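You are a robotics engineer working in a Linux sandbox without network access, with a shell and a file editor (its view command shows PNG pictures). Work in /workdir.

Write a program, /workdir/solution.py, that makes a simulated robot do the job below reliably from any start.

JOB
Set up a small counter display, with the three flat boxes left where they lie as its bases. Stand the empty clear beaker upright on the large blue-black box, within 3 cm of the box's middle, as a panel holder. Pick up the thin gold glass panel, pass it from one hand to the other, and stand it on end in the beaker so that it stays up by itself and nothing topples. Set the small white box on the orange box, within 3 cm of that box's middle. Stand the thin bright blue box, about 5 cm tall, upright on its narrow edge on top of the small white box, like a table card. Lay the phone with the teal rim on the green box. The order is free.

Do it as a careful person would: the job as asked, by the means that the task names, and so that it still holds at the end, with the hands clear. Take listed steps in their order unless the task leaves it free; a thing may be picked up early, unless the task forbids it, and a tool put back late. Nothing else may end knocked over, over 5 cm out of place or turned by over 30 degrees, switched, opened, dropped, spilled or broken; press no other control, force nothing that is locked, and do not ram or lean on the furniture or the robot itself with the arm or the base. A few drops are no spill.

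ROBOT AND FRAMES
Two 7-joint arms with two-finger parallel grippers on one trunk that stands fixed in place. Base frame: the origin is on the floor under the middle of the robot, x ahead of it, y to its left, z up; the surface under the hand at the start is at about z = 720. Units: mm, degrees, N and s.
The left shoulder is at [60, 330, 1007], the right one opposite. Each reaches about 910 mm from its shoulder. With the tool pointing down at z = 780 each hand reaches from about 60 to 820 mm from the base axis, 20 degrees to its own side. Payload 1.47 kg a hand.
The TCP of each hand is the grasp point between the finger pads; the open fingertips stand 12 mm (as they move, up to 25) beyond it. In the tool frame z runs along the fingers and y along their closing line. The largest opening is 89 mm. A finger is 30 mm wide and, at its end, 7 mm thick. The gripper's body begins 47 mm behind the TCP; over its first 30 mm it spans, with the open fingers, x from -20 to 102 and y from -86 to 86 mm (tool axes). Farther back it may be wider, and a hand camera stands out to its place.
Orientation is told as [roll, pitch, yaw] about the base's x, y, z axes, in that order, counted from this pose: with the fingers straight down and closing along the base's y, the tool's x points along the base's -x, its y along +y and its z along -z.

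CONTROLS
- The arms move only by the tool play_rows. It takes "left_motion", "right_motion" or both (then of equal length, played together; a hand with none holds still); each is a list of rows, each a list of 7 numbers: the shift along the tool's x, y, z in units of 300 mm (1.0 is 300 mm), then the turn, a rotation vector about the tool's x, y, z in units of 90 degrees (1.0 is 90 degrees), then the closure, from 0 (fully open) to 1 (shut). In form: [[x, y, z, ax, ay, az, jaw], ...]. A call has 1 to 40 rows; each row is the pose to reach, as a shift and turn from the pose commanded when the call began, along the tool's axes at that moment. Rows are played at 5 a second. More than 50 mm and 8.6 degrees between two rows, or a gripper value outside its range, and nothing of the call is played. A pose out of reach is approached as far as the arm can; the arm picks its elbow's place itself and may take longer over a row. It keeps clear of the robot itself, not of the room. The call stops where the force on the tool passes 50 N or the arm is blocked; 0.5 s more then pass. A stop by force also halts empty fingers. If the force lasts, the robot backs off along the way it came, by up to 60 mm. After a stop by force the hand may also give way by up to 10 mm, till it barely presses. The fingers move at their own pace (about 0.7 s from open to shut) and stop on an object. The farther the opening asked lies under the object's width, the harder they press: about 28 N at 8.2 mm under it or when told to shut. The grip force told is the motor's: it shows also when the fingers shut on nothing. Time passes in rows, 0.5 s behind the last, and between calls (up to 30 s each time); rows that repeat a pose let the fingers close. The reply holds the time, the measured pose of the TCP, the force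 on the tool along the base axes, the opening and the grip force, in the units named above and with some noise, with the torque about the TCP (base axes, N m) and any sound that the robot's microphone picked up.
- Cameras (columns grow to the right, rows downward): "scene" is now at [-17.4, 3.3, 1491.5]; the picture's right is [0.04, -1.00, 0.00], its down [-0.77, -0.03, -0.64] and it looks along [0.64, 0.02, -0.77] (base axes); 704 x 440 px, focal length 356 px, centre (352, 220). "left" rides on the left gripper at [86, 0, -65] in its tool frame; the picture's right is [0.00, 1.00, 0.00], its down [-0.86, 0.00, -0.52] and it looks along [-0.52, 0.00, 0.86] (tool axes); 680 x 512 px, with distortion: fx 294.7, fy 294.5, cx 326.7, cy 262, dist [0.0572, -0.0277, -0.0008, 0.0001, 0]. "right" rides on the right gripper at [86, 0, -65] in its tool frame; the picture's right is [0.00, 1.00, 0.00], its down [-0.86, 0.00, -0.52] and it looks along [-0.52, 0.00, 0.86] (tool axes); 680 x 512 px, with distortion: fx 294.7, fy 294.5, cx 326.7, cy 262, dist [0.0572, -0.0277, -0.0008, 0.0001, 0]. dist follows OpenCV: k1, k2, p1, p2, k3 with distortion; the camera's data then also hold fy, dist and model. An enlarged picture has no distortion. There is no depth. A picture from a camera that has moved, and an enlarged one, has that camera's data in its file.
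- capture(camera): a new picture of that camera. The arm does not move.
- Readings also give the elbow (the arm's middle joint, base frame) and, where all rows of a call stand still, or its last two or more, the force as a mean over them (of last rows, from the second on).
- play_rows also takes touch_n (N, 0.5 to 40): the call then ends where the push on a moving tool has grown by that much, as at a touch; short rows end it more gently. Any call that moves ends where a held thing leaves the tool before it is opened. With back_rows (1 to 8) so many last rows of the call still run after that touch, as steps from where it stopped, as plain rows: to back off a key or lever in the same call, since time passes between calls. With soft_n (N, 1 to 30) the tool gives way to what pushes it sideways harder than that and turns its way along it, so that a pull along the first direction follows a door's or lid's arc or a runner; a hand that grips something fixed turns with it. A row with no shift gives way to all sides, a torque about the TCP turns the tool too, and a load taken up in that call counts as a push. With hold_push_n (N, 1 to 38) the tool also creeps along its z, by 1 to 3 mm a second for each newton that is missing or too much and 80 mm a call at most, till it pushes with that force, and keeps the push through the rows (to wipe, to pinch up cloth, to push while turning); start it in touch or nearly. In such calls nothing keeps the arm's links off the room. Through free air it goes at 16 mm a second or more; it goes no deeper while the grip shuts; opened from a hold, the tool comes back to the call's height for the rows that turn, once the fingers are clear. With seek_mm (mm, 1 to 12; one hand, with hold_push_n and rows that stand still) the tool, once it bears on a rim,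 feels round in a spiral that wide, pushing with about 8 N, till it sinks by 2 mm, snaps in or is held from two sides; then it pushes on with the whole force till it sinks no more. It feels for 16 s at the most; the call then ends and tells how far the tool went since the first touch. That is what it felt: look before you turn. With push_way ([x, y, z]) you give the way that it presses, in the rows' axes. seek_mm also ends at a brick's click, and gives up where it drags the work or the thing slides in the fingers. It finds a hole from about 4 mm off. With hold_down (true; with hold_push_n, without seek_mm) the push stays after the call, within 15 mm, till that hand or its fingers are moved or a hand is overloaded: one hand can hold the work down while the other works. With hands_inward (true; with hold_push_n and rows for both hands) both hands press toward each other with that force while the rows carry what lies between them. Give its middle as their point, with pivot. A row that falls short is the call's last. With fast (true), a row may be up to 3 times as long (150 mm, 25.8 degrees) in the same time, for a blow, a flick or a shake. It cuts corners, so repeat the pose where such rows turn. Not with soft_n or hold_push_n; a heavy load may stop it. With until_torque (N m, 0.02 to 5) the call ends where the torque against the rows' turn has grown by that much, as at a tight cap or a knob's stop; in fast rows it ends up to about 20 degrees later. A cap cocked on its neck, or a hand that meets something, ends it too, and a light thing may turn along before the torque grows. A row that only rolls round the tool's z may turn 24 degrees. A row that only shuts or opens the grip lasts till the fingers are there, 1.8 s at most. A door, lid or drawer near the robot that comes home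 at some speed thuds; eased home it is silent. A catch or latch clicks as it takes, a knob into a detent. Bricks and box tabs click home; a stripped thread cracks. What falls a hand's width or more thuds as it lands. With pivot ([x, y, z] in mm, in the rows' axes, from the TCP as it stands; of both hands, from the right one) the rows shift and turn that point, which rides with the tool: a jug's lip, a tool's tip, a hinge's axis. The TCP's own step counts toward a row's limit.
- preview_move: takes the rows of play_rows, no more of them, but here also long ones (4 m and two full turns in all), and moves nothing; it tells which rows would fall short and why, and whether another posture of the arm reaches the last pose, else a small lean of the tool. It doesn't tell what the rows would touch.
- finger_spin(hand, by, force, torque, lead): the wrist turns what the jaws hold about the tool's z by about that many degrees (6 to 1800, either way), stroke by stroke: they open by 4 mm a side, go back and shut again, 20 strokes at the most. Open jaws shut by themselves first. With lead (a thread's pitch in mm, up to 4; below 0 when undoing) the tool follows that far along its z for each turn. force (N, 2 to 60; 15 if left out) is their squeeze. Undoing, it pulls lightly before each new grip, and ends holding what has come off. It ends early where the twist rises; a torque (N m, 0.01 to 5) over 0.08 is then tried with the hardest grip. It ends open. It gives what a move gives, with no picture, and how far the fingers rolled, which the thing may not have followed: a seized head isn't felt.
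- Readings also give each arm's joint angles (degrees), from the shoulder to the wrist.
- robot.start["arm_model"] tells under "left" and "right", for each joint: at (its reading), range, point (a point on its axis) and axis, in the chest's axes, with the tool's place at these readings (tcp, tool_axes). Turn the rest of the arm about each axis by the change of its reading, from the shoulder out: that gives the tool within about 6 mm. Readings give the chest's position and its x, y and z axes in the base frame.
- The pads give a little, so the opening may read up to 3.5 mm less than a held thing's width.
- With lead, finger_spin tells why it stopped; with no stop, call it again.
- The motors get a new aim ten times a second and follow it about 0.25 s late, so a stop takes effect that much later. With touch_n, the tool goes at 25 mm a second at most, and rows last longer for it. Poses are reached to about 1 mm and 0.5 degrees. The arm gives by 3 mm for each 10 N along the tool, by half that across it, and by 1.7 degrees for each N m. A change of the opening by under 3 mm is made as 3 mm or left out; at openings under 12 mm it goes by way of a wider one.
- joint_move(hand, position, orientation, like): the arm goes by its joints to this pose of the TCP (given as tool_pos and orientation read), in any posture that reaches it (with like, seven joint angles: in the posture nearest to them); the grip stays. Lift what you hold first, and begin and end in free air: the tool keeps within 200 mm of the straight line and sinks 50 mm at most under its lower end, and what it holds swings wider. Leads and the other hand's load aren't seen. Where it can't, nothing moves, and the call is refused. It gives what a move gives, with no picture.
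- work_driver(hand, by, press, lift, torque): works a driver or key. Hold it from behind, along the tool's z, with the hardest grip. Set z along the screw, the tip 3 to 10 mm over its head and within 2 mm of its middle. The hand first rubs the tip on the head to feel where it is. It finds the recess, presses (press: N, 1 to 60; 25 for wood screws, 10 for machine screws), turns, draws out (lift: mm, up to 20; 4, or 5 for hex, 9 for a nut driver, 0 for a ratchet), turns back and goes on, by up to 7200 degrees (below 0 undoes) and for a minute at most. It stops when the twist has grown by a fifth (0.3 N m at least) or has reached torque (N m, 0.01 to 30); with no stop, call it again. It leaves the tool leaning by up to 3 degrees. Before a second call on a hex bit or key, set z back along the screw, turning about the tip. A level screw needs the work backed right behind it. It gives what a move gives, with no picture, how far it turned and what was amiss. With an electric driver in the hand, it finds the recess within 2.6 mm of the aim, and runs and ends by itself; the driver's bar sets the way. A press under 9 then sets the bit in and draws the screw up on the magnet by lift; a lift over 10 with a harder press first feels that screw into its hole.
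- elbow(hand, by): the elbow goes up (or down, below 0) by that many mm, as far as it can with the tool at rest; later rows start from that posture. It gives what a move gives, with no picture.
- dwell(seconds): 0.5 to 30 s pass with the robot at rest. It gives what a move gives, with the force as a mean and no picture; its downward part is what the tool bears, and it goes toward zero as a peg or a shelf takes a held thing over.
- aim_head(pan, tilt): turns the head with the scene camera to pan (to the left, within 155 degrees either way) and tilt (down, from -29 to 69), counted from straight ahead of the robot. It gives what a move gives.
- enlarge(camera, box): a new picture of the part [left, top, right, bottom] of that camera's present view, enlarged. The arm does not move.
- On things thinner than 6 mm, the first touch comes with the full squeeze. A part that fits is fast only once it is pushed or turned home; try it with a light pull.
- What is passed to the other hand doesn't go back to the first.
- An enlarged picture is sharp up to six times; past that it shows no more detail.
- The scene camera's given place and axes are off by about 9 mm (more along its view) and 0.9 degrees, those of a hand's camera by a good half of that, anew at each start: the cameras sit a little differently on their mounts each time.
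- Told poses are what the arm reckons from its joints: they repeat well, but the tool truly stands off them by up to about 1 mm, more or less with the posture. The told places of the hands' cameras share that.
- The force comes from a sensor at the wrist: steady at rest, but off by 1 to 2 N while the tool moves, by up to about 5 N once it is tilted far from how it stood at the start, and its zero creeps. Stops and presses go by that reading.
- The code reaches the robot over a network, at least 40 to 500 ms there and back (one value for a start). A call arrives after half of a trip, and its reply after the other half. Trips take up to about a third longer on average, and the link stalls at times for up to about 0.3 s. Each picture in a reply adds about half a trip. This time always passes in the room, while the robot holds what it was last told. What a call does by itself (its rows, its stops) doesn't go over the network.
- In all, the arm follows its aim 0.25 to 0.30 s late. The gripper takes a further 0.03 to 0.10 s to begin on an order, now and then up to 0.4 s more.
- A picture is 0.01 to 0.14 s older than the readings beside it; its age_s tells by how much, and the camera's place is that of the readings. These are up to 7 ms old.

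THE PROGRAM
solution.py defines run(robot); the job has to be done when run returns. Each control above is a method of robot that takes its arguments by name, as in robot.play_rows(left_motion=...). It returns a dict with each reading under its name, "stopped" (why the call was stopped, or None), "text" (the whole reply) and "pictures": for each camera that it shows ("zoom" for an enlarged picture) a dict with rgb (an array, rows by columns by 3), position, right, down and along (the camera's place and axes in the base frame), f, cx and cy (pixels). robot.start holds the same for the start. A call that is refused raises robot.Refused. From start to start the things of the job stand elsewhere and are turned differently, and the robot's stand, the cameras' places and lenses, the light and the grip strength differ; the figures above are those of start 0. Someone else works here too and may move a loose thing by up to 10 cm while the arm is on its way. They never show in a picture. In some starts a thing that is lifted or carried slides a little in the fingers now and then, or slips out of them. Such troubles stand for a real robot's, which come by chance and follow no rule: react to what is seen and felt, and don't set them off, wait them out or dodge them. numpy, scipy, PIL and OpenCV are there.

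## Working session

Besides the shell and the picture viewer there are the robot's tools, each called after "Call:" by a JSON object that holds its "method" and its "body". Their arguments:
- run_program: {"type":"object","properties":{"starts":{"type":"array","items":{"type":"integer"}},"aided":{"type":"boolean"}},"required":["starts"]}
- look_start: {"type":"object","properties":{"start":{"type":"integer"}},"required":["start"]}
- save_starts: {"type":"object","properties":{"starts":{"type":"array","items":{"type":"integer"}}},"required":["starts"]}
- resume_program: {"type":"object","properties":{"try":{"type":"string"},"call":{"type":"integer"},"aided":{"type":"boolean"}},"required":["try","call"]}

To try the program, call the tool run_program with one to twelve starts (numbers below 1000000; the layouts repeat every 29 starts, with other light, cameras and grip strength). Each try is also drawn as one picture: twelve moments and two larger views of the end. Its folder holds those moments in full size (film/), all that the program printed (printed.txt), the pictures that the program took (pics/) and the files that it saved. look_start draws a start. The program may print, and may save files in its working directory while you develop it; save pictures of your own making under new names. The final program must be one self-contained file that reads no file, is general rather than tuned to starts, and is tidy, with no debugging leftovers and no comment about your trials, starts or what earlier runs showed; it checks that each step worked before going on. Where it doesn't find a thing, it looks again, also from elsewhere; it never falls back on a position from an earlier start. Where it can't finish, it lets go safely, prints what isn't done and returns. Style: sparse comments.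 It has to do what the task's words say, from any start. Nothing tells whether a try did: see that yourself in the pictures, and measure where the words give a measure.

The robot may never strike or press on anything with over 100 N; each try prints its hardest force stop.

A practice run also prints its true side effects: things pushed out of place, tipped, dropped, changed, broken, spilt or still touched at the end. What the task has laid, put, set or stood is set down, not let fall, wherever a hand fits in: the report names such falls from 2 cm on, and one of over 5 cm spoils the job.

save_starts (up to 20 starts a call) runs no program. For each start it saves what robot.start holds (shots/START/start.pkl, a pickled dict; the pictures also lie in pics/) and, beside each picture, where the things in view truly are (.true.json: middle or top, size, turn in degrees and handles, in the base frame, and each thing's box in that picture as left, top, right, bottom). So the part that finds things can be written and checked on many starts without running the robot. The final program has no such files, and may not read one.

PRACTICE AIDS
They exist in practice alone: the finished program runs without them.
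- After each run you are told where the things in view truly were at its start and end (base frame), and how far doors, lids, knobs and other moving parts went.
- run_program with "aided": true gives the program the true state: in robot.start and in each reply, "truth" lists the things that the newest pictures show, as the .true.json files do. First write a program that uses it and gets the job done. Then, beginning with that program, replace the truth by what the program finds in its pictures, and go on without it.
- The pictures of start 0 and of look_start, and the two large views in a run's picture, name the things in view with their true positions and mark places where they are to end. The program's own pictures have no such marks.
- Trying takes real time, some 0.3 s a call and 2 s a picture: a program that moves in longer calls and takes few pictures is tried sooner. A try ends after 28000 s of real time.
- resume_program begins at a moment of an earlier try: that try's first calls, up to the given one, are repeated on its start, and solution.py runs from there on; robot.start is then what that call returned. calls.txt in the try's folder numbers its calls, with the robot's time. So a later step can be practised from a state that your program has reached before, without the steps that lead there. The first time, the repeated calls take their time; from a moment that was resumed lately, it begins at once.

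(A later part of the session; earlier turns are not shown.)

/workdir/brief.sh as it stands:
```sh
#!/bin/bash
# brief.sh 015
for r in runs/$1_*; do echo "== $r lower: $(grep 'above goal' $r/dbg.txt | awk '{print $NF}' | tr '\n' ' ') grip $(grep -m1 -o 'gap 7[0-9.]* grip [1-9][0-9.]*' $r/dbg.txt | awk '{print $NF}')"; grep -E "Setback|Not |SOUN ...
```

Call:
{"method": "run_program", "body": {"starts": [0,15,2,8,5,9,11,13,19,12,22,23], "aided": true}}

```text
start 0: the program ran to its end; ended at 542 s after 242 calls; force stops 0; side effects: none; picture: runs/019_start0/film.png
truly, at the start (base frame, mm): clear water beaker middle [490.0, -150.0, 778.0], turned 90.0 degrees; screen box middle [503.0, 10.0, 737.0], turned -29.0 degrees; gold glass back middle [730.0, -50.0, 816.0], turned 90.0 degrees; wipes box middle [650.0, 269.0, 733.0], turned -74.0 degrees; back cover box middle [433.0, 334.0, 732.0], turned 25.0 degrees; blue flux box middle [604.0, 388.0, 745.0], turned -52.0 degrees; teal phone middle [735.0, 63.0, 724.0], turned -99.0 degrees; battery box middle [514.0, -360.0, 731.0], turned 20.0 degrees
truly, at the end (base frame, mm): clear water beaker middle [505.0, 10.0, 813.0], turned 105.0 degrees; screen box middle [503.0, 10.0, 737.0], turned -29.0 degrees; gold glass back middle [531.0, -158.0, 721.0], turned -148.0 degrees; wipes box middle [433.0, 335.0, 758.0], turned -64.0 degrees; back cover box middle [433.0, 334.0, 732.0], turned 25.0 degrees; blue flux box middle [433.0, 335.0, 796.0], turned -64.0 degrees; teal phone middle [515.0, -359.0, 746.0], turned -156.0 degrees; battery box middle [514.0, -360.0, 731.0], turned 20.0 degrees; red phone middle [500.0, 600.0, 724.0], turned 90.0 degrees; charge key middle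 [666.0, -575.0, 742.0], slid to -0.0 (shut 0.0, open 2.0)
truly, parts that move: charge key slides from 0 (shut) to 2 (open) mm: -0 at the start, -0 to -0 on the way, -0 at the end; new phone battery pull tab turns from -9 (shut) to 180 (open) degrees: -9 at the start, -9 to -9 on the way, -9 at the end; ports drawer slides from 0 (shut) to 105 (open) mm: 0 at the start, 0 to 0 on the way, 0 at the end; brackets drawer slides from 0 (shut) to 105 (open) mm: 0 at the start, 0 to 0 on the way, 0 at the end; new phone battery lead turns from -10 (shut) to 170 (open) degrees: -0.1 at the start, -0.1 to -0.1 on the way, -0.1 at the end; alcohol pump dish slides from 0 (shut) to 4 (open) mm: -0 at the start, -0 to -0 on the way, -0 at the end; flat phone battery lead turns from -10 (shut) to 170 (open) degrees: -0.1 at the start, -0.1 to -0.1 on the way, -0.1 at the end; scrap drawer slides from 0 (shut) to 105 (open) mm: 0 at the start, 0 to 0 on the way, 0 at the end

start 15: the program ran to its end; ended at 493 s after 254 calls; force stops 0; side effects: none; picture: runs/019_start15/film.png
truly, at the start (base frame, mm): clear water beaker middle [540.0, -150.0, 778.0], turned 90.0 degrees; screen box middle [513.0, 34.0, 737.0], turned 161.0 degrees; gold glass back middle [780.0, -50.0, 816.0], turned 90.0 degrees; wipes box middle [741.0, 194.0, 733.0], turned 122.0 degrees; back cover box middle [557.0, 329.0, 732.0], turned 119.0 degrees; blue flux box middle [773.0, 411.0, 745.0], turned -177.0 degrees; teal phone middle [559.0, 193.0, 724.0], turned -88.0 degrees; battery box middle [458.0, -294.0, 731.0], turned 82.0 degrees
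truly, at the end (base frame, mm): clear water beaker middle [512.0, 34.0, 813.0], turned 71.0 degrees; screen box middle [513.0, 34.0, 737.0], turned 161.0 degrees; gold glass back middle [604.0, -142.0, 721.0], turned 89.0 degrees; wipes box middle [558.0, 331.0, 758.0], turned -61.0 degrees; back cover box middle [557.0, 329.0, 732.0], turned 119.0 degrees; blue flux box middle [558.0, 329.0, 796.0], turned -61.0 degrees; teal phone middle [455.0, -295.0, 746.0], turned 82.0 degrees; battery box middle [458.0, -294.0, 731.0], turned 82.0 degrees; red phone middle [550.0, 600.0, 724.0], turned 90.0 degrees
truly, parts that move: new phone battery pull tab turns from -9 (shut) to 180 (open) degrees: -9 at the start, -9 to -9 on the way, -9 at the end; ports drawer slides from 0 (shut) to 105 (open) mm: 0 at the start, 0 to 0 on the way, 0 at the end; charge key slides from 0 (shut) to 2 (open) mm: -0 at the start, -0 to -0 on the way, -0 at the end; alcohol pump dish slides from 0 (shut) to 4 (open) mm: -0 at the start, -0 to -0 on the way, -0 at the end; flat phone battery lead turns from -10 (shut) to 170 (open) degrees: -0.1 at the start, -0.1 to -0.1 on the way, -0.1 at the end; old phone battery pull tab turns from -9 (shut) to 180 (open) degrees: -9 at the start, -9 to -9 on the way, -9 at the end; brackets drawer slides from 0 (shut) to 105 (open) mm: 0 at the start, 0 to 0 on the way, 0 at the end; scrap drawer slides from 0 (shut) to 105 (open) mm: 0 at the start, 0 to 0 on the way, 0 at the end

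start 2: the program ran to its end; ended at 620 s after 278 calls; force stops 0; side effects: none; picture: runs/019_start2/film.png
truly, at the start (base frame, mm): clear water beaker middle [540.0, -150.0, 778.0], turned 90.0 degrees; screen box middle [506.0, 92.0, 737.0], turned -5.0 degrees; gold glass back middle [780.0, -50.0, 816.0], turned 90.0 degrees; wipes box middle [703.0, 278.0, 733.0], turned 86.0 degrees; back cover box middle [466.0, 325.0, 732.0], turned -9.0 degrees; blue flux box middle [694.0, 353.0, 745.0], turned 140.0 degrees; teal phone middle [734.0, 124.0, 724.0], turned -70.0 degrees; battery box middle [484.0, -303.0, 731.0], turned -132.0 degrees
truly, at the end (base frame, mm): clear water beaker middle [506.0, 92.0, 813.0], turned 81.0 degrees; screen box middle [506.0, 92.0, 737.0], turned -5.0 degrees; gold glass back middle [536.0, -92.0, 721.0], turned 63.0 degrees; wipes box middle [464.0, 326.0, 758.0], turned 171.0 degrees; back cover box middle [466.0, 325.0, 732.0], turned -9.0 degrees; blue flux box middle [465.0, 328.0, 796.0], turned 81.0 degrees; teal phone middle [485.0, -304.0, 746.0], turned -131.0 degrees; battery box middle [484.0, -303.0, 731.0], turned -132.0 degrees; red phone middle [550.0, 600.0, 724.0], turned 90.0 degrees
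truly, parts that move: new phone battery pull tab turns from -9 (shut) to 180 (open) degrees: -9 at the start, -9 to -9 on the way, -9 at the end; ports drawer slides from 0 (shut) to 105 (open) mm: 0 at the start, 0 to 0 on the way, 0 at the end; charge key slides from 0 (shut) to 2 (open) mm: -0 at the start, -0 to -0 on the way, -0 at the end; alcohol pump dish slides from 0 (shut) to 4 (open) mm: -0 at the start, -0 to -0 on the way, -0 at the end; brackets drawer slides from 0 (shut) to 105 (open) mm: 0 at the start, 0 to 0 on the way, 0 at the end; scrap drawer slides from 0 (shut) to 105 (open) mm: 0 at the start, 0 to 0 on the way, 0 at the end; new phone battery lead turns from -10 (shut) to 170 (open) degrees: -0.1 at the start, -0.1 to -0.1 on the way, -0.1 at the end; cameras drawer slides from 0 (shut) to 105 (open) mm: 0 at the start, 0 to 0 on the way, 0 at the end

start 8: the program ran to its end; ended at 437 s after 192 calls; force stops 0; side effects: none; picture: runs/019_start8/film.png
truly, at the start (base frame, mm): clear water beaker middle [540.0, -150.0, 778.0], turned 90.0 degrees; screen box middle [485.0, 97.0, 737.0], turned 49.0 degrees; gold glass back middle [780.0, -50.0, 816.0], turned 90.0 degrees; wipes box middle [713.0, 284.0, 733.0], turned -119.0 degrees; back cover box middle [468.0, 308.0, 732.0], turned 138.0 degrees; blue flux box middle [640.0, 346.0, 745.0], turned 1.0 degrees; teal phone middle [742.0, 93.0, 724.0], turned -14.0 degrees; battery box middle [557.0, -302.0, 731.0], turned -99.0 degrees
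truly, at the end (base frame, mm): clear water beaker middle [487.0, 94.0, 813.0], turned 139.0 degrees; screen box middle [485.0, 97.0, 737.0], turned 49.0 degrees; gold glass back middle [487.0, 94.0, 857.0], turned 70.0 degrees; wipes box middle [467.0, 308.0, 758.0], turned -41.0 degrees; back cover box middle [468.0, 308.0, 732.0], turned 138.0 degrees; blue flux box middle [466.0, 308.0, 796.0], turned -41.0 degrees; teal phone middle [561.0, -303.0, 746.0], turned 66.0 degrees; battery box middle [557.0, -303.0, 731.0], turned -99.0 degrees; red phone middle [550.0, 600.0, 724.0], turned 90.0 degrees
truly, parts that move: new phone battery pull tab turns from -9 (shut) to 180 (open) degrees: -9 at the start, -9 to -9 on the way, -9 at the end; ports drawer slides from 0 (shut) to 105 (open) mm: 0 at the start, 0 to 0 on the way, 0 at the end; charge key slides from 0 (shut) to 2 (open) mm: -0 at the start, -0 to -0 on the way, -0 at the end; alcohol pump dish slides from 0 (shut) to 4 (open) mm: -0 at the start, -0 to -0 on the way, -0 at the end; brackets drawer slides from 0 (shut) to 105 (open) mm: 0 at the start, 0 to 0 on the way, 0 at the end; scrap drawer slides from 0 (shut) to 105 (open) mm: 0 at the start, 0 to 0 on the way, 0 at the end; new phone battery lead turns from -10 (shut) to 170 (open) degrees: -0.1 at the start, -0.1 to -0.1 on the way, -0.1 at the end; cameras drawer slides from 0 (shut) to 105 (open) mm: 0 at the start, 0 to 0 on the way, 0 at the end

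start 5: the program ran to its end; ended at 688 s after 298 calls; force stops 0; side effects: flux box tipped; picture: runs/019_start5/film.png
truly, at the start (base frame, mm): clear water beaker middle [540.0, -150.0, 778.0], turned 90.0 degrees; screen box middle [498.0, 2.0, 737.0], turned 59.0 degrees; gold glass back middle [780.0, -50.0, 816.0], turned 90.0 degrees; wipes box middle [651.0, 281.0, 733.0], turned 6.0 degrees; back cover box middle [522.0, 327.0, 732.0], turned -143.0 degrees; blue flux box middle [703.0, 373.0, 745.0], turned -66.0 degrees; teal phone middle [619.0, 168.0, 724.0], turned 92.0 degrees; battery box middle [487.0, -316.0, 731.0], turned -61.0 degrees
truly, at the end (base frame, mm): clear water beaker middle [498.0, 2.0, 813.0], turned 149.0 degrees; screen box middle [498.0, 2.0, 737.0], turned 59.0 degrees; gold glass back middle [499.0, 1.0, 857.0], turned -49.0 degrees; wipes box middle [522.0, 327.0, 758.0], turned 36.0 degrees; back cover box middle [522.0, 327.0, 732.0], turned -143.0 degrees; blue flux box middle [685.0, 0.0, 727.0], turned 180.0 degrees; teal phone middle [485.0, -318.0, 746.0], turned -61.0 degrees; battery box middle [487.0, -316.0, 731.0], turned -61.0 degrees; cotton bud pot middle [780.0, -50.0, 768.0], turned 90.0 degrees; black circuit board middle [750.0, -165.0, 721.0], turned 82.0 degrees; steel screw dish middle [935.0, 45.0, 728.0], turned 90.0 degrees; white back cover middle [935.0, 185.0, 722.0], turned 94.0 degrees; new phone battery middle [882.0, 330.0, 722.0], turned -180.0 degrees; black port tester middle [948.0, -155.0, 736.0], turned 136.0 degrees; white pry card middle [1031.0, -13.0, 720.0], turned 90.0 degrees; clear parts tub middle [990.0, -148.0, 750.0], turned 134.0 degrees
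truly, parts that move: new phone battery pull tab turns from -9 (shut) to 180 (open) degrees: -9 at the start, -9 to -9 on the way, -9 at the end; ports drawer slides from 0 (shut) to 105 (open) mm: 0 at the start, 0 to 0 on the way, 0 at the end; charge key slides from 0 (shut) to 2 (open) mm: -0 at the start, -0 to -0 on the way, -0 at the end; alcohol pump dish slides from 0 (shut) to 4 (open) mm: -0 at the start, -0 to -0 on the way, -0 at the end; flat phone battery lead turns from -10 (shut) to 170 (open) degrees: -0.1 at the start, -0.1 to -0.1 on the way, -0.1 at the end; brackets drawer slides from 0 (shut) to 105 (open) mm: 0 at the start, 0 to 0 on the way, 0 at the end; scrap drawer slides from 0 (shut) to 105 (open) mm: 0 at the start, 0 to 0 on the way, 0 at the end; cameras drawer slides from 0 (shut) to 105 (open) mm: 0 at the start, 0 to 0 on the way, 0 at the end

start 9: the program ran to its end; ended at 430 s after 186 calls; force stops 0; side effects: none; picture: runs/019_start9/film.png
truly, at the start (base frame, mm): clear water beaker middle [540.0, -200.0, 778.0], turned 90.0 degrees; screen box middle [560.0, 41.0, 737.0], turned -22.0 degrees; gold glass back middle [780.0, -100.0, 816.0], turned 90.0 degrees; wipes box middle [822.0, 222.0, 733.0], turned 90.0 degrees; back cover box middle [554.0, 262.0, 732.0], turned 135.0 degrees; blue flux box middle [732.0, 354.0, 745.0], turned -17.0 degrees; teal phone middle [753.0, 97.0, 724.0], turned 142.0 degrees; battery box middle [518.0, -372.0, 731.0], turned -125.0 degrees
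truly, at the end (base frame, mm): clear water beaker middle [561.0, 40.0, 813.0], turned 68.0 degrees; screen box middle [560.0, 41.0, 737.0], turned -22.0 degrees; gold glass back middle [561.0, 40.0, 857.0], turned -61.0 degrees; wipes box middle [553.0, 261.0, 758.0], turned 135.0 degrees; back cover box middle [554.0, 262.0, 732.0], turned 135.0 degrees; blue flux box middle [554.0, 260.0, 796.0], turned 135.0 degrees; teal phone middle [519.0, -374.0, 746.0], turned -140.0 degrees; battery box middle [518.0, -372.0, 731.0], turned -125.0 degrees; red phone middle [550.0, 550.0, 724.0], turned 90.0 degrees
truly, parts that move: new phone battery pull tab turns from -9 (shut) to 180 (open) degrees: -9 at the start, -9 to -9 on the way, -9 at the end; ports drawer slides from 0 (shut) to 105 (open) mm: 0 at the start, 0 to 0 on the way, 0 at the end; brackets drawer slides from 0 (shut) to 105 (open) mm: 0 at the start, 0 to 0 on the way, 0 at the end; alcohol pump dish slides from 0 (shut) to 4 (open) mm: -0 at the start, -0 to -0 on the way, -0 at the end; charge key slides from 0 (shut) to 2 (open) mm: -0 at the start, -0 to -0 on the way, -0 at the end; new phone battery lead turns from -10 (shut) to 170 (open) degrees: -0.1 at the start, -0.1 to -0.1 on the way, -0.1 at the end; scrap drawer slides from 0 (shut) to 105 (open) mm: 0 at the start, 0 to 0 on the way, 0 at the end; cameras drawer slides from 0 (shut) to 105 (open) mm: 0 at the start, 0 to 0 on the way, 0 at the end

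start 11: the program ran to its end; ended at 440 s after 219 calls; force stops 0; side effects: none; picture: runs/019_start11/film.png
truly, at the start (base frame, mm): clear water beaker middle [490.0, -100.0, 778.0], turned 90.0 degrees; screen box middle [453.0, 83.0, 737.0], turned -49.0 degrees; gold glass back middle [730.0, 0.0, 816.0], turned 90.0 degrees; wipes box middle [529.0, 236.0, 733.0], turned -126.0 degrees; back cover box middle [500.0, 350.0, 732.0], turned 90.0 degrees; blue flux box middle [663.0, 374.0, 745.0], turned -59.0 degrees; teal phone middle [706.0, 189.0, 724.0], turned -95.0 degrees; battery box middle [447.0, -282.0, 731.0], turned 47.0 degrees
truly, at the end (base frame, mm): clear water beaker middle [452.0, 83.0, 813.0], turned 41.0 degrees; screen box middle [453.0, 83.0, 737.0], turned -49.0 degrees; gold glass back middle [452.0, 83.0, 857.0], turned -152.0 degrees; wipes box middle [500.0, 350.0, 758.0], turned 180.0 degrees; back cover box middle [500.0, 350.0, 732.0], turned 90.0 degrees; blue flux box middle [501.0, 349.0, 796.0], turned -90.0 degrees; teal phone middle [447.0, -283.0, 746.0], turned -132.0 degrees; battery box middle [446.0, -283.0, 731.0], turned 47.0 degrees; red phone middle [500.0, 650.0, 724.0], turned 90.0 degrees; charge key middle [666.0, -525.0, 742.0], slid to -0.0 (shut 0.0, open 2.0)
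truly, parts that move: charge key slides from 0 (shut) to 2 (open) mm: -0 at the start, -0 to -0 on the way, -0 at the end; new phone battery pull tab turns from -9 (shut) to 180 (open) degrees: -9 at the start, -9 to -9 on the way, -9 at the end; ports drawer slides from 0 (shut) to 105 (open) mm: 0 at the start, 0 to 0 on the way, 0 at the end; new phone battery lead turns from -10 (shut) to 170 (open) degrees: -0.1 at the start, -0.1 to -0.1 on the way, -0.1 at the end; alcohol pump dish slides from 0 (shut) to 4 (open) mm: -0 at the start, -0 to -0 on the way, -0 at the end; flat phone battery lead turns from -10 (shut) to 170 (open) degrees: -0.1 at the start, -0.1 to -0.1 on the way, -0.1 at the end; brackets drawer slides from 0 (shut) to 105 (open) mm: 0 at the start, 0 to 0 on the way, 0 at the end; scrap drawer slides from 0 (shut) to 105 (open) mm: 0 at the start, 0 to 0 on the way, 0 at the end

start 13: the program ran to its end; ended at 503 s after 261 calls; force stops 0; side effects: none; picture: runs/019_start13/film.png
truly, at the start (base frame, mm): clear water beaker middle [540.0, -100.0, 778.0], turned 90.0 degrees; screen box middle [593.0, 174.0, 737.0], turned 0.0 degrees; gold glass back middle [780.0, 0.0, 816.0], turned 90.0 degrees; wipes box middle [700.0, 290.0, 733.0], turned 90.0 degrees; back cover box middle [449.0, 326.0, 732.0], turned 172.0 degrees; blue flux box middle [613.0, 376.0, 745.0], turned 73.0 degrees; teal phone middle [735.0, 208.0, 724.0], turned 92.0 degrees; battery box middle [473.0, -225.0, 731.0], turned -160.0 degrees
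truly, at the end (base frame, mm): clear water beaker middle [594.0, 175.0, 813.0], turned 89.0 degrees; screen box middle [593.0, 174.0, 737.0], turned 0.0 degrees; gold glass back middle [594.0, 174.0, 857.0], turned -139.0 degrees; wipes box middle [449.0, 326.0, 758.0], turned 82.0 degrees; back cover box middle [449.0, 326.0, 732.0], turned 172.0 degrees; blue flux box middle [449.0, 327.0, 796.0], turned 82.0 degrees; teal phone middle [471.0, -226.0, 746.0], turned -159.0 degrees; battery box middle [474.0, -227.0, 731.0], turned -160.0 degrees; red phone middle [550.0, 650.0, 724.0], turned 90.0 degrees
truly, parts that move: new phone battery pull tab turns from -9 (shut) to 180 (open) degrees: -9 at the start, -9 to -9 on the way, -9 at the end; charge key slides from 0 (shut) to 2 (open) mm: -0 at the start, -0 to -0 on the way, -0 at the end; alcohol pump dish slides from 0 (shut) to 4 (open) mm: -0 at the start, -0 to -0 on the way, -0 at the end; flat phone battery lead turns from -10 (shut) to 170 (open) degrees: -0.1 at the start, -0.1 to -0.1 on the way, -0.1 at the end; swivel cap turns from 0 (shut) to 360 (open) degrees: 0 at the start, 0 to 0 on the way, 0 at the end; ports drawer slides from 0 (shut) to 105 (open) mm: 0 at the start, 0 to 0 on the way, 0 at the end; brackets drawer slides from 0 (shut) to 105 (open) mm: 0 at the start, 0 to 0 on the way, 0 at the end; scrap drawer slides from 0 (shut) to 105 (open) mm: 0 at the start, 0 to 0 on the way, 0 at the end

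start 19: the program ran to its end; ended at 407 s after 185 calls; force stops 0; side effects: none; picture: runs/019_start19/film.png
truly, at the start (base frame, mm): clear water beaker middle [540.0, -150.0, 778.0], turned 90.0 degrees; screen box middle [482.0, 25.0, 737.0], turned -171.0 degrees; gold glass back middle [780.0, -50.0, 816.0], turned 90.0 degrees; wipes box middle [687.0, 193.0, 733.0], turned -6.0 degrees; back cover box middle [550.0, 274.0, 732.0], turned 149.0 degrees; blue flux box middle [684.0, 321.0, 745.0], turned -28.0 degrees; teal phone middle [653.0, -22.0, 724.0], turned -94.0 degrees; battery box middle [608.0, -411.0, 731.0], turned -73.0 degrees
truly, at the end (base frame, mm): clear water beaker middle [484.0, 24.0, 813.0], turned 99.0 degrees; screen box middle [482.0, 25.0, 737.0], turned -171.0 degrees; gold glass back middle [485.0, 24.0, 857.0], turned 75.0 degrees; wipes box middle [550.0, 273.0, 758.0], turned 149.0 degrees; back cover box middle [550.0, 274.0, 732.0], turned 149.0 degrees; blue flux box middle [550.0, 272.0, 796.0], turned -31.0 degrees; teal phone middle [610.0, -411.0, 746.0], turned -73.0 degrees; battery box middle [609.0, -411.0, 731.0], turned -73.0 degrees; red phone middle [550.0, 600.0, 724.0], turned 90.0 degrees
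truly, parts that move: new phone battery pull tab turns from -9 (shut) to 180 (open) degrees: -9 at the start, -9 to -9 on the way, -9 at the end; ports drawer slides from 0 (shut) to 105 (open) mm: 0 at the start, 0 to 0 on the way, 0 at the end; charge key slides from 0 (shut) to 2 (open) mm: -0 at the start, -0 to -0 on the way, -0 at the end; alcohol pump dish slides from 0 (shut) to 4 (open) mm: -0 at the start, -0 to -0 on the way, -0 at the end; flat phone battery lead turns from -10 (shut) to 170 (open) degrees: -0.1 at the start, -0.1 to -0.1 on the way, -0.1 at the end; heat dial turns from 0 (shut) to 270 (open) degrees: 0 at the start, 0 to 0 on the way, 0 at the end; brackets drawer slides from 0 (shut) to 105 (open) mm: 0 at the start, 0 to 0 on the way, 0 at the end; new phone battery lead turns from -10 (shut) to 170 (open) degrees: -0.1 at the start, -0.1 to -0.1 on the way, -0.1 at the end

start 12: the program ran to its end; ended at 417 s after 228 calls; force stops 0; side effects: none; picture: runs/019_start12/film.png
truly, at the start (base frame, mm): clear water beaker middle [490.0, -150.0, 778.0], turned 90.0 degrees; screen box middle [521.0, 14.0, 737.0], turned -159.0 degrees; gold glass back middle [730.0, -50.0, 816.0], turned 90.0 degrees; wipes box middle [754.0, 220.0, 733.0], turned -160.0 degrees; back cover box middle [520.0, 330.0, 732.0], turned 43.0 degrees; blue flux box middle [728.0, 410.0, 745.0], turned 99.0 degrees; teal phone middle [577.0, 174.0, 724.0], turned 88.0 degrees; battery box middle [443.0, -360.0, 731.0], turned 117.0 degrees
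truly, at the end (base frame, mm): clear water beaker middle [523.0, 15.0, 813.0], turned -159.0 degrees; screen box middle [521.0, 14.0, 737.0], turned -159.0 degrees; gold glass back middle [730.0, -50.0, 816.0], turned 90.0 degrees; wipes box middle [754.0, 220.0, 733.0], turned -160.0 degrees; back cover box middle [520.0, 330.0, 732.0], turned 43.0 degrees; blue flux box middle [728.0, 410.0, 745.0], turned 99.0 degrees; teal phone middle [440.0, -362.0, 746.0], turned -64.0 degrees; battery box middle [443.0, -360.0, 731.0], turned 117.0 degrees; red phone middle [500.0, 600.0, 724.0], turned 90.0 degrees; charge key middle [666.0, -575.0, 742.0], slid to -0.0 (shut 0.0, open 2.0)
truly, parts that move: charge key slides from 0 (shut) to 2 (open) mm: -0 at the start, -0 to -0 on the way, -0 at the end; new phone battery pull tab turns from -9 (shut) to 180 (open) degrees: -9 at the start, -9 to -9 on the way, -9 at the end; ports drawer slides from 0 (shut) to 105 (open) mm: 0 at the start, 0 to 0 on the way, 0 at the end; brackets drawer slides from 0 (shut) to 105 (open) mm: 0 at the start, 0 to 0 on the way, 0 at the end; new phone battery lead turns from -10 (shut) to 170 (open) degrees: -0.1 at the start, -0.1 to -0.1 on the way, -0.1 at the end; alcohol pump dish slides from 0 (shut) to 4 (open) mm: -0 at the start, -0 to -0 on the way, -0 at the end; flat phone battery lead turns from -10 (shut) to 170 (open) degrees: -0.1 at the start, -0.1 to -0.1 on the way, -0.1 at the end; old phone battery pull tab turns from -9 (shut) to 180 (open) degrees: -9 at the start, -9 to -9 on the way, -9 at the end

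start 22: the program ran to its end; ended at 381 s after 177 calls; force stops 0; side effects: none; picture: runs/019_start22/film.png
truly, at the start (base frame, mm): clear water beaker middle [490.0, -150.0, 778.0], turned 90.0 degrees; screen box middle [561.0, -21.0, 737.0], turned 105.0 degrees; gold glass back middle [730.0, -50.0, 816.0], turned 90.0 degrees; wipes box middle [729.0, 211.0, 733.0], turned 119.0 degrees; back cover box middle [457.0, 284.0, 732.0], turned -133.0 degrees; blue flux box middle [711.0, 305.0, 745.0], turned 178.0 degrees; teal phone middle [645.0, 249.0, 724.0], turned -1.0 degrees; battery box middle [437.0, -342.0, 731.0], turned -80.0 degrees
truly, at the end (base frame, mm): clear water beaker middle [563.0, -20.0, 813.0], turned 105.0 degrees; screen box middle [561.0, -21.0, 737.0], turned 105.0 degrees; gold glass back middle [564.0, -21.0, 857.0], turned -56.0 degrees; wipes box middle [457.0, 284.0, 758.0], turned 47.0 degrees; back cover box middle [457.0, 284.0, 732.0], turned -133.0 degrees; blue flux box middle [456.0, 283.0, 796.0], turned 47.0 degrees; teal phone middle [442.0, -346.0, 746.0], turned -110.0 degrees; battery box middle [437.0, -342.0, 731.0], turned -80.0 degrees; red phone middle [500.0, 600.0, 724.0], turned 90.0 degrees; charge key middle [666.0, -575.0, 742.0], slid to -0.0 (shut 0.0, open 2.0)
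truly, parts that move: charge key slides from 0 (shut) to 2 (open) mm: -0 at the start, -0 to -0 on the way, -0 at the end; new phone battery pull tab turns from -9 (shut) to 180 (open) degrees: -9 at the start, -9 to -9 on the way, -9 at the end; ports drawer slides from 0 (shut) to 105 (open) mm: 0 at the start, 0 to 0 on the way, 0 at the end; brackets drawer slides from 0 (shut) to 105 (open) mm: 0 at the start, 0 to 0 on the way, 0 at the end; new phone battery lead turns from -10 (shut) to 170 (open) degrees: -0.1 at the start, -0.1 to -0.1 on the way, -0.1 at the end; alcohol pump dish slides from 0 (shut) to 4 (open) mm: -0 at the start, -0 to -0 on the way, -0 at the end; flat phone battery lead turns from -10 (shut) to 170 (open) degrees: -0.1 at the start, -0.1 to -0.1 on the way, -0.1 at the end; scrap drawer slides from 0 (shut) to 105 (open) mm: 0 at the start, 0 to 0 on the way, 0 at the end

start 23: the program ran to its end; ended at 604 s after 296 calls; force stops 0; side effects: none; picture: runs/019_start23/film.png
truly, at the start (base frame, mm): clear water beaker middle [390.0, -200.0, 778.0], turned 90.0 degrees; screen box middle [331.0, -16.0, 737.0], turned -172.0 degrees; gold glass back middle [630.0, -100.0, 816.0], turned 90.0 degrees; wipes box middle [563.0, 210.0, 733.0], turned 32.0 degrees; back cover box middle [414.0, 280.0, 732.0], turned -177.0 degrees; blue flux box middle [551.0, 339.0, 745.0], turned -71.0 degrees; teal phone middle [680.0, 59.0, 724.0], turned -175.0 degrees; battery box middle [406.0, -394.0, 731.0], turned 153.0 degrees
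truly, at the end (base frame, mm): clear water beaker middle [332.0, -17.0, 813.0], turned 98.0 degrees; screen box middle [331.0, -16.0, 737.0], turned -173.0 degrees; gold glass back middle [521.0, 123.0, 721.0], turned 93.0 degrees; wipes box middle [411.0, 280.0, 758.0], turned 93.0 degrees; back cover box middle [414.0, 280.0, 732.0], turned -177.0 degrees; blue flux box middle [409.0, 280.0, 796.0], turned -87.0 degrees; teal phone middle [404.0, -397.0, 746.0], turned -27.0 degrees; battery box middle [403.0, -395.0, 731.0], turned 153.0 degrees; red phone middle [400.0, 550.0, 724.0], turned 90.0 degrees; charge key middle [566.0, -625.0, 742.0], slid to -0.0 (shut 0.0, open 2.0); battery charger middle [605.0, -580.0, 732.0], turned -90.0 degrees; blue circuit board middle [590.0, 610.0, 721.0], turned 102.0 degrees; gold phone middle [607.0, -350.0, 723.0], turned -179.0 degrees
truly, parts that move: charge key slides from 0 (shut) to 2 (open) mm: -0 at the start, -0 to -0 on the way, -0 at the end; new phone battery pull tab turns from -9 (shut) to 180 (open) degrees: -9 at the start, -9 to -9 on the way, -9 at the end; ports drawer slides from 0 (shut) to 105 (open) mm: 0 at the start, 0 to 0 on the way, 0 at the end; brackets drawer slides from 0 (shut) to 105 (open) mm: 0 at the start, 0 to 0 on the way, 0 at the end; scrap drawer slides from 0 (shut) to 105 (open) mm: 0 at the start, 0 to 0 on the way, 0 at the end; new phone battery lead turns from -10 (shut) to 170 (open) degrees: -0.1 at the start, -0.1 to -0.1 on the way, -0.1 at the end; cameras drawer slides from 0 (shut) to 105 (open) mm: 0 at the start, 0 to 0 on the way, 0 at the end; alcohol pump dish slides from 0 (shut) to 4 (open) mm: -0 at the start, -0 to -0 on the way, -0 at the end
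```

```bash
cd /workdir; ./brief.sh 019 | cut -c1-150 | awk '/^==/{n=0} n++<9'; grep -n -B32 -m1 -E "Setback: (the panel|the other|no way|the left|the right)" runs/019_start23/dbg.txt | cut -c1-210 | tail -34
```

```text
== runs/019_start0 lower: -0.0 -0.1 -0.6 0.7  grip 22.2
[178] Setback: injected drop
[243]   < sweep ['panel'] 
[243]   < seek True panel [550.9, -115.0, 721.0] yaw -58 tilt 0 ERR [0.9, 1.0, 0.0] cpu 2.3
[304] Setback: the left arm stopped: stopped in row 3 (left hand): the held thing left the tool; the commanded pose is now the measured one
[341] Setback: the left arm stopped: stopped in row 3 (left hand): the held thing left the tool; the commanded pose is now the measured one
[379] Setback: the left arm stopped: stopped in row 3 (left hand): the held thing left the tool; the commanded pose is now the measured one
[416] Setback: the left arm stopped: stopped in row 3 (left hand): the held thing left the tool; the commanded pose is now the measured one
[454] Setback: the left arm stopped: stopped in row 3 (left hand): the held thing left the tool; the commanded pose is now the measured one
== runs/019_start11 lower: -0.3 0.3 -0.4 0.4  grip 17.9
[128] Setback: injected drop
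[191]   < sweep ['phone'] 
[191]   < seek True phone [487.5, -231.9, 734.8] yaw 48 tilt 22 ERR [1.5, -0.9, -2.2] cpu 2.4
[345] Setback: the right arm stopped: stopped in row 3 (right hand): the held thing left the tool; the commanded pose is now the measured one
[404]   < sweep ['phone'] 
[404]   < seek True phone [519.2, -217.7, 724.0] yaw 55 tilt 0 ERR [1.2, 0.3, 0.0] cpu 2.3
== runs/019_start12 lower: 0.2  grip 18.0
[91] Setback: injected drop
[158]   < sweep ['beaker'] 
[158]   < seek True beaker [638.0, -125.9, 777.5] yaw 0 tilt 0 ERR [1.0, 0.1, -0.5] cpu 4.0
[220] Setback: the phone slipped out of the right hand
[282]   < sweep ['phone'] 
[282]   < seek True phone [439.8, -363.5, 746.0] yaw -63 tilt 0 ERR [-0.2, -1.5, 0.0] cpu 1.9
[292] Setback: the white box is no longer between the fingers
[308] Setback: the white box is no longer between the fingers
== runs/019_start13 lower: -0.2 -0.2 -0.3 4.7  grip 21.3
[120] Setback: injected drop
[186]   < sweep ['phone'] 
[186]   < seek False phone cpu 2.0
[236]   < sweep ['phone'] 
[236]   < seek False phone cpu 2.0
[236]  < review ['phone'] cpu 8.4
[412]   < sweep ['phone'] 
[412]   < seek False phone cpu 2.2
== runs/019_start15 lower: -0.3 0.1 0.7 0.2  grip 16.4
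[227] Setback: the panel slipped out of the right hand
[287]   < sweep ['panel'] 
[287]   < seek True panel [646.4, -98.7, 721.0] yaw -0 tilt 0 ERR [-0.6, -0.7, 0.0] cpu 2.5
[306] Setback: the grip on the panel failed
[336] Setback: the grip on the panel failed
[365] Setback: the grip on the panel failed
[394] Setback: the grip on the panel failed
[423] Setback: the grip on the panel failed
== runs/019_start19 lower: -0.2 6.2 1.5 0.9  grip 20.6
[138] Setback: injected drop
[204]   < sweep ['phone'] 
[204]   < seek True phone [685.1, -419.0, 743.8] yaw -74 tilt 16 ERR [-0.9, 0.0, 0.8] cpu 2.0
== runs/019_start2 lower: -0.5 0.3 0.6 0.6  grip 26.5
[83] Setback: the beaker is not where it was
[300] Setback: injected drop
[382]   < sweep ['panel'] 
[382]   < seek True panel [518.6, -87.0, 721.0] yaw -25 tilt 0 ERR [0.6, -0.0, 0.0] cpu 2.3
[404] Setback: the grip on the panel failed
[436] Setback: the grip on the panel failed
[470] Setback: the grip on the panel failed
[503] Setback: the grip on the panel failed
== runs/019_start22 lower: -0.1 1.4 4.7 0.7  grip 25.3
[204] Setback: the blue box slipped out of the left hand
[269]   < sweep ['blue box'] 
[269]   < seek True blue box [583.0, 402.2, 745.0] yaw -56 tilt 0 ERR [-0.0, 1.2, 0.0] cpu 5.5
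== runs/019_start23 lower: -0.0 -0.2 -0.2 5.9  grip 27.0
[144] Setback: the blue box slipped out of the left hand
[208]   < sweep ['blue box'] 
[208]   < seek True blue box [533.5, 265.3, 745.0] yaw -83 tilt 0 ERR [-0.5, 1.3, 0.0] cpu 5.5
[267] Setback: the panel slipped out of the right hand
[335]   < sweep ['panel'] 
[335]   < seek True panel [483.8, 123.7, 734.3] yaw -2 tilt 9 ERR [-0.2, -0.3, 0.3] cpu 2.5
[370] Setback: injected drop
[433]   < sweep ['phone'] 
== runs/019_start5 lower: -0.3 0.5 0.1 4.7 7.9 1.4 1.3 1.4 1.3 1.3  grip 17.9
[205] Setback: injected drop
[278]   < sweep ['blue box'] 
[278]   < seek True blue box [533.0, -101.6, 743.9] yaw 59 tilt 42 ERR [0.0, -0.6, -0.1] cpu 5.2
[687] Not done: the blue box is not in its place at the white box.
== runs/019_start8 lower: 0.3 0.1 2.6 0.4  grip 18.7
[177] Setback: injected drop
[252]   < sweep ['blue box'] 
[252]   < seek True blue box [470.6, -110.5, 727.5] yaw 32 tilt 90 ERR [0.6, -0.5, 0.5] cpu 5.5
== runs/019_start9 lower: 0.3 -0.1 -0.2 0.0  grip 21.0
[178] Setback: injected drop
[253]   < sweep ['white box'] 
[253]   < seek True white box [524.8, -86.9, 733.0] yaw 62 tilt 0 ERR [-0.2, -1.9, 0.0] cpu 4.2
107-[208]   < sweep ['blue box'] 
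108-[208]   < seek True blue box [533.5, 265.3, 745.0] yaw -83 tilt 0 ERR [-0.5, 1.3, 0.0] cpu 5.5
109-[208]  < review [] cpu 8.5
110-[208]  < plan phone cost 5.4 right 
111-[208]  < plan blue box cost 0.2 left 
112-[208]  > pick_up (call 103 pic 33) blue box left own 0.2 lean 10
113-[218]   < travel left [534.6, 264.6, 829.1] [0.0, -10.1, -172.5] gap 48.8 grip 0.2 F [-0.2, 0.7, -0.2] span 453 J [-7, 20, 15, 115, -3, 56, 17]  
114-[218]   < track True blue box [535.1, 265.1, 745.0] yaw -83 tilt 0 ERR [1.1, 1.1, 0.0] share [1.0, 0.16, 0.96, 1.0] 
115-[223]   < feel False left [536.3, 265.6, 759.6] [0.0, -10.1, -172.9] gap 48.8 grip 0.0 F [-0.1, 0.0, -0.1] span 448 J [-6, 28, 13, 116, -5, 47, 17]  
116-[226]   < set_opening left 6 gap 14.8 grip 21.1 F [-0.6, 0.4, 0.0] 
117-[227]  > set_down (call 110 pic 35) blue box left
118-[230]   < travel left [410.8, 280.1, 849.8] [0.0, -10.1, -176.5] gap 14.8 grip 21.7 F [-0.3, 0.1, -0.3] span 337 J [-8, -4, 15, 141, 4, 53, 8]  
119-[230]       truth blue box ([408.0, 280.0, 836.0], -86.0, 0) [811.0, 861.0]
120-[230]   < track True white box [412.5, 280.7, 758.0] yaw 93 tilt 0 ERR [1.5, 0.7, 0.0] share [0.46, 0.34, 0.24, 0.93] 
121-[233]    < feel False left [411.7, 279.8, 815.1] [0.0, -9.7, -177.0] gap 14.8 grip 21.7 F [-0.5, 0.1, -0.5] span 327 J [-8, 0, 15, 143, 2, 46, 9]  
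122-[235]    < feel True left [411.7, 280.0, 809.9] [0.0, -9.7, -177.0] gap 14.8 grip 21.3 F [-0.3, 0.4, 1.0] span 326 J [-8, 1, 15, 143, 2, 45, 9] stopped in row 7 (left hand): the force on the tool changed by
123-[235]   < lower True above goal -0.2 
124-[235]   > let_go (call 114 pic 36) blue box [410.7, 279.9, 795.7] yaw -87 tilt 0 ERR [2.7, -0.1, -40.3]
125-[237]    < set_opening left 35 gap 34.9 grip 0.1 F [-0.4, 0.3, -0.3] 
126-[239]       truth blue box ([409.0, 280.0, 796.0], -87.0, 0) [771.0, 821.0]
127-[239]   < track True blue box [410.8, 280.5, 796.0] yaw -87 tilt 0 ERR [1.8, 0.5, 0.0] share [0.0, 0.0, 0.06, 1.0] 
128-[239]  < plan phone cost 5.4 right 
129-[239]  < plan panel cost 2.8 right cpu 5.4
130-[239]  > pick_up (call 117 pic 37) panel right own 0.2 lean 10
131-[249]   < travel left [360.3, 501.0, 1050.4] [-0.2, -0.2, -89.7] gap 88.4 grip 0.0 F [0.2, -0.1, 0.3] span 397 J [-33, -26, 2, 128, 1, 78, 60]  
132-[256]   < travel right [630.9, -141.9, 884.5] [0.0, -9.7, -90.0] gap 88.7 grip 0.0 F [-0.3, 0.3, 0.0] span 554 J [7, 34, 19, 85, -21, 68, -58]  
133-[256]   < track True panel [630.5, -99.5, 817.1] yaw 0 tilt 0 ERR [0.5, 0.5, 1.1] share [0.86, 0.75, 0.69, 0.85] 
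134-[260]   < feel False right [631.0, -141.5, 815.6] [-0.1, -10.2, -89.5] gap 88.7 grip 0.1 F [-0.2, 0.1, -0.2] span 544 J [8, 39, 18, 88, -24, 60, -55]  
135-[262]   < set_opening right 62 gap 70.7 grip 27.2 F [-0.6, 0.1, 0.0] 
136-[264]  > pass_panel (call 125 pic 38) panel right
137-[267]     !! left [360.2, 500.9, 1049.9] [-0.2, -0.1, -89.8] gap 88.4 grip 0.0 F [-0.8, -0.1, -0.1] span 397 J [-33, -26, 2, 128, 1, 78, 60] stopped in row 11 (right hand): the held thing left the tool; the
138-[267]     !! right [489.4, 116.0, 847.6] [0.5, 32.5, -68.7] gap 58.8 grip 0.1 F [0.2, -0.1, -0.7] span 500 J [1, 40, 44, 102, 8, 38, -82] stopped in row 11 (right hand): the held thing left the tool; the co
139:[267] Setback: the panel slipped out of the right hand
```

```bash
cd /workdir; for r in 019_start0 019_start15 019_start2; do echo == $r; awk '/< seek True panel/{f=1} f&&/pick_up.*panel/{n++} f&&n>=1&&n<=2' runs/$r/dbg.txt | grep -E "pick_up|< feel|set_opening|Setback|truth panel|!! left" | cut -c1-150 | head -12; done; for r in 017_start2 017_start3 017_start0; do echo == $r; awk '/< seek True panel/{f=1} f&&/pick_up.*panel/{n++} f&&n>=1' runs/$r/dbg.txt | grep -E "pick_up|< feel|set_opening.* 62|Setback|truth panel" | cut -c1-150 | head -9; done
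```

```text
== 019_start0
== 019_start15
[287]  > pick_up (call 142 pic 40) panel right own 3.0 lean 38
[300]   < feel False right [646.7, -98.4, 743.2] [-0.5, 38.0, -90.3] gap 88.8 grip 0.1 F [0.3, -0.3, -0.1] span 523 J [-4, 48, 19, 94, 38, 40, -111]  
[302]   < feel True right [646.4, -97.9, 740.1] [-0.2, 38.0, -90.5] gap 88.8 grip 0.1 F [0.2, -0.1, 0.2] span 521 J [-4, 49, 20, 94, 38, 39, -111] sto
[306]   < set_opening right 62 gap 63.1 grip 2.3 F [-1.1, -0.4, 5.3] 
[306]     !! left [359.6, 500.2, 1050.9] [-0.1, 0.3, -90.2] gap 88.8 grip 0.1 F [-0.6, -0.4, -0.4] span 396 J [-29, -26, 0, 128, 0, 78, 61] 
[306] Setback: the grip on the panel failed
[308]  < set_opening right 83 gap 83.5 grip 0.1 F [0.2, 0.0, 0.0] 
[317]       truth panel ([579.0, -152.0, 721.0], 91.0, 0) [720.0, 722.0]
[317]  > pick_up (call 158 pic 45) panel right own 3.0 lean 38
[330]   < feel False right [578.2, -152.6, 743.5] [-0.2, 38.1, -89.6] gap 88.3 grip 0.0 F [0.3, 0.1, 0.3] span 450 J [-2, 36, 11, 112, 52, 41, -127]  
[332]   < feel True right [578.7, -152.5, 739.0] [-0.1, 38.1, -89.5] gap 88.3 grip 0.1 F [-0.1, -0.3, 0.5] span 451 J [-2, 37, 12, 112, 52, 40, -127] 
[336]   < set_opening right 62 gap 61.9 grip 0.0 F [0.2, -0.1, 1.3] 
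== 019_start2
[382]  > pick_up (call 166 pic 48) panel left own 3.0 lean 38
[397]   < feel False left [517.1, -86.1, 743.6] [-0.2, 38.0, -115.1] gap 88.8 grip 0.1 F [-0.9, -0.5, -0.5] span 609 J [48, 63, 10, 61, -42, 82, 135] 
[399]   < feel True left [517.0, -87.0, 739.0] [-0.1, 37.9, -115.1] gap 88.8 grip 0.6 F [-1.0, -0.4, 0.1] span 610 J [49, 63, 10, 61, -42, 81, 136] st
[404]   < set_opening left 62 gap 61.9 grip 0.3 F [-0.5, -0.8, 1.4] 
[404]     !! left [517.3, -87.9, 746.8] [0.1, 38.3, -114.7] gap 61.9 grip 0.3 F [-0.5, -0.8, 1.4] span 611 J [49, 63, 10, 60, -41, 83, 135] stopped in
[404] Setback: the grip on the panel failed
[406]  < set_opening left 82 gap 82.3 grip 0.1 F [-0.9, -0.4, -0.4] 
[414]       truth panel ([517.0, -84.0, 721.0], 65.0, 0) [720.0, 722.0]
[414]  > pick_up (call 182 pic 53) panel left own 3.0 lean 38
[430]   < feel False left [515.1, -84.8, 744.5] [0.3, 37.9, -114.6] gap 88.8 grip 0.0 F [-1.1, -0.4, -0.6] span 606 J [46, 62, 14, 62, -45, 82, 137]  
[432]   < feel True left [514.9, -84.8, 739.1] [0.2, 37.9, -114.6] gap 88.8 grip 0.0 F [-0.9, -0.5, 0.0] span 607 J [46, 63, 14, 62, -45, 82, 137] sto
[436]   < set_opening left 62 gap 60.8 grip 4.0 F [-1.3, -1.4, 5.8] 
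== 017_start2
[370]  > pick_up (call 153 pic 40) panel left own 3.5 lean 38
[387]   < feel False left [545.3, -134.9, 743.5] [0.0, 38.3, -141.4] gap 88.8 grip 0.1 F [-1.5, -1.5, -0.5] span 597 J [47, 61, 14, 66, -56, 69, 121] 
[389]   < feel True left [545.2, -134.0, 739.1] [0.0, 38.3, -141.9] gap 88.8 grip 0.2 F [-1.7, -1.6, 0.2] span 595 J [47, 62, 14, 67, -56, 68, 122] st
[393]   < set_opening left 62 gap 62.7 grip 0.1 F [-1.5, -1.5, -0.3] 
[393] Setback: the grip on the panel failed
[404]       truth panel ([585.0, -101.0, 721.0], 37.0, 180) [719.0, 722.0]
[404]  > pick_up (call 169 pic 45) panel left own 3.5 lean 38
[421]   < feel False left [544.7, -129.2, 743.9] [0.0, 38.0, -142.7] gap 88.8 grip 0.1 F [-1.6, -1.5, -0.2] span 588 J [46, 60, 15, 70, -57, 67, 122] 
[423]   < feel True left [545.4, -130.6, 739.0] [0.0, 38.0, -142.2] gap 88.8 grip 0.6 F [-1.6, -1.4, 0.2] span 592 J [46, 61, 14, 68, -57, 67, 122] st
== 017_start3
[509]  > pick_up (call 230 pic 70) panel left own 3.5 lean 38
[523]   < feel False left [511.5, -59.0, 745.1] [-0.2, 38.0, 106.3] gap 88.8 grip 0.0 F [0.0, -0.4, 0.1] span 419 J [22, 38, 21, 113, 86, 10, -122]  
[525]   < feel True left [511.6, -58.5, 738.8] [-0.2, 38.0, 106.3] gap 88.8 grip 0.1 F [0.2, -0.7, -0.1] span 420 J [21, 39, 21, 112, 87, 10, -123] st
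[530]   < set_opening left 62 gap 62.4 grip 0.8 F [0.0, -0.4, 1.2] 
[530] Setback: the grip on the panel failed
[539]       truth panel ([521.0, -112.0, 721.0], -71.0, 180) [719.0, 722.0]
[539]  > pick_up (call 244 pic 75) panel left own 4.9 lean 46
[554]   < feel False left [503.3, -59.5, 745.1] [0.1, 45.9, 108.2] gap 88.8 grip 0.0 F [0.0, -0.6, 0.5] span 401 J [34, 35, 4, 115, 112, 24, -141]  
[556]   < feel True left [503.7, -60.2, 739.1] [0.0, 46.0, 108.2] gap 88.8 grip 0.0 F [0.1, -0.5, 0.4] span 404 J [34, 36, 4, 114, 113, 24, -143] stop
== 017_start0
[271]  > pick_up (call 133 pic 37) panel right own 0.2 lean 10
[280]   < feel False right [593.2, -207.0, 741.8] [0.0, 10.0, 95.6] gap 88.3 grip 0.1 F [-0.2, 0.4, 0.2] span 479 J [8, 36, 8, 107, -22, 41, 117]  
[282]   < feel True right [593.2, -207.2, 735.6] [0.0, 9.9, 95.6] gap 88.3 grip 0.2 F [-0.6, 0.3, 1.3] span 479 J [8, 36, 8, 107, -23, 40, 117] stoppe
[285]   < set_opening right 62 gap 61.7 grip 0.3 F [-0.3, 0.1, 0.9] 
[285] Setback: the grip on the panel failed
[292]  > pick_up (call 147 pic 42) panel right own 0.2 lean 10
[304]   < feel False right [593.1, -207.2, 742.2] [-0.2, 10.0, 95.4] gap 88.3 grip 0.0 F [-0.1, 0.4, 0.3] span 478 J [9, 35, 8, 108, -22, 41, 117]  
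[306]   < feel True right [592.4, -207.0, 735.3] [-0.1, 10.0, 95.4] gap 88.3 grip 0.2 F [0.0, 0.5, 1.1] span 478 J [9, 36, 7, 108, -22, 40, 117] stopp
[310]   < set_opening right 62 gap 61.1 grip 0.5 F [-0.7, 0.0, 3.2] 
```

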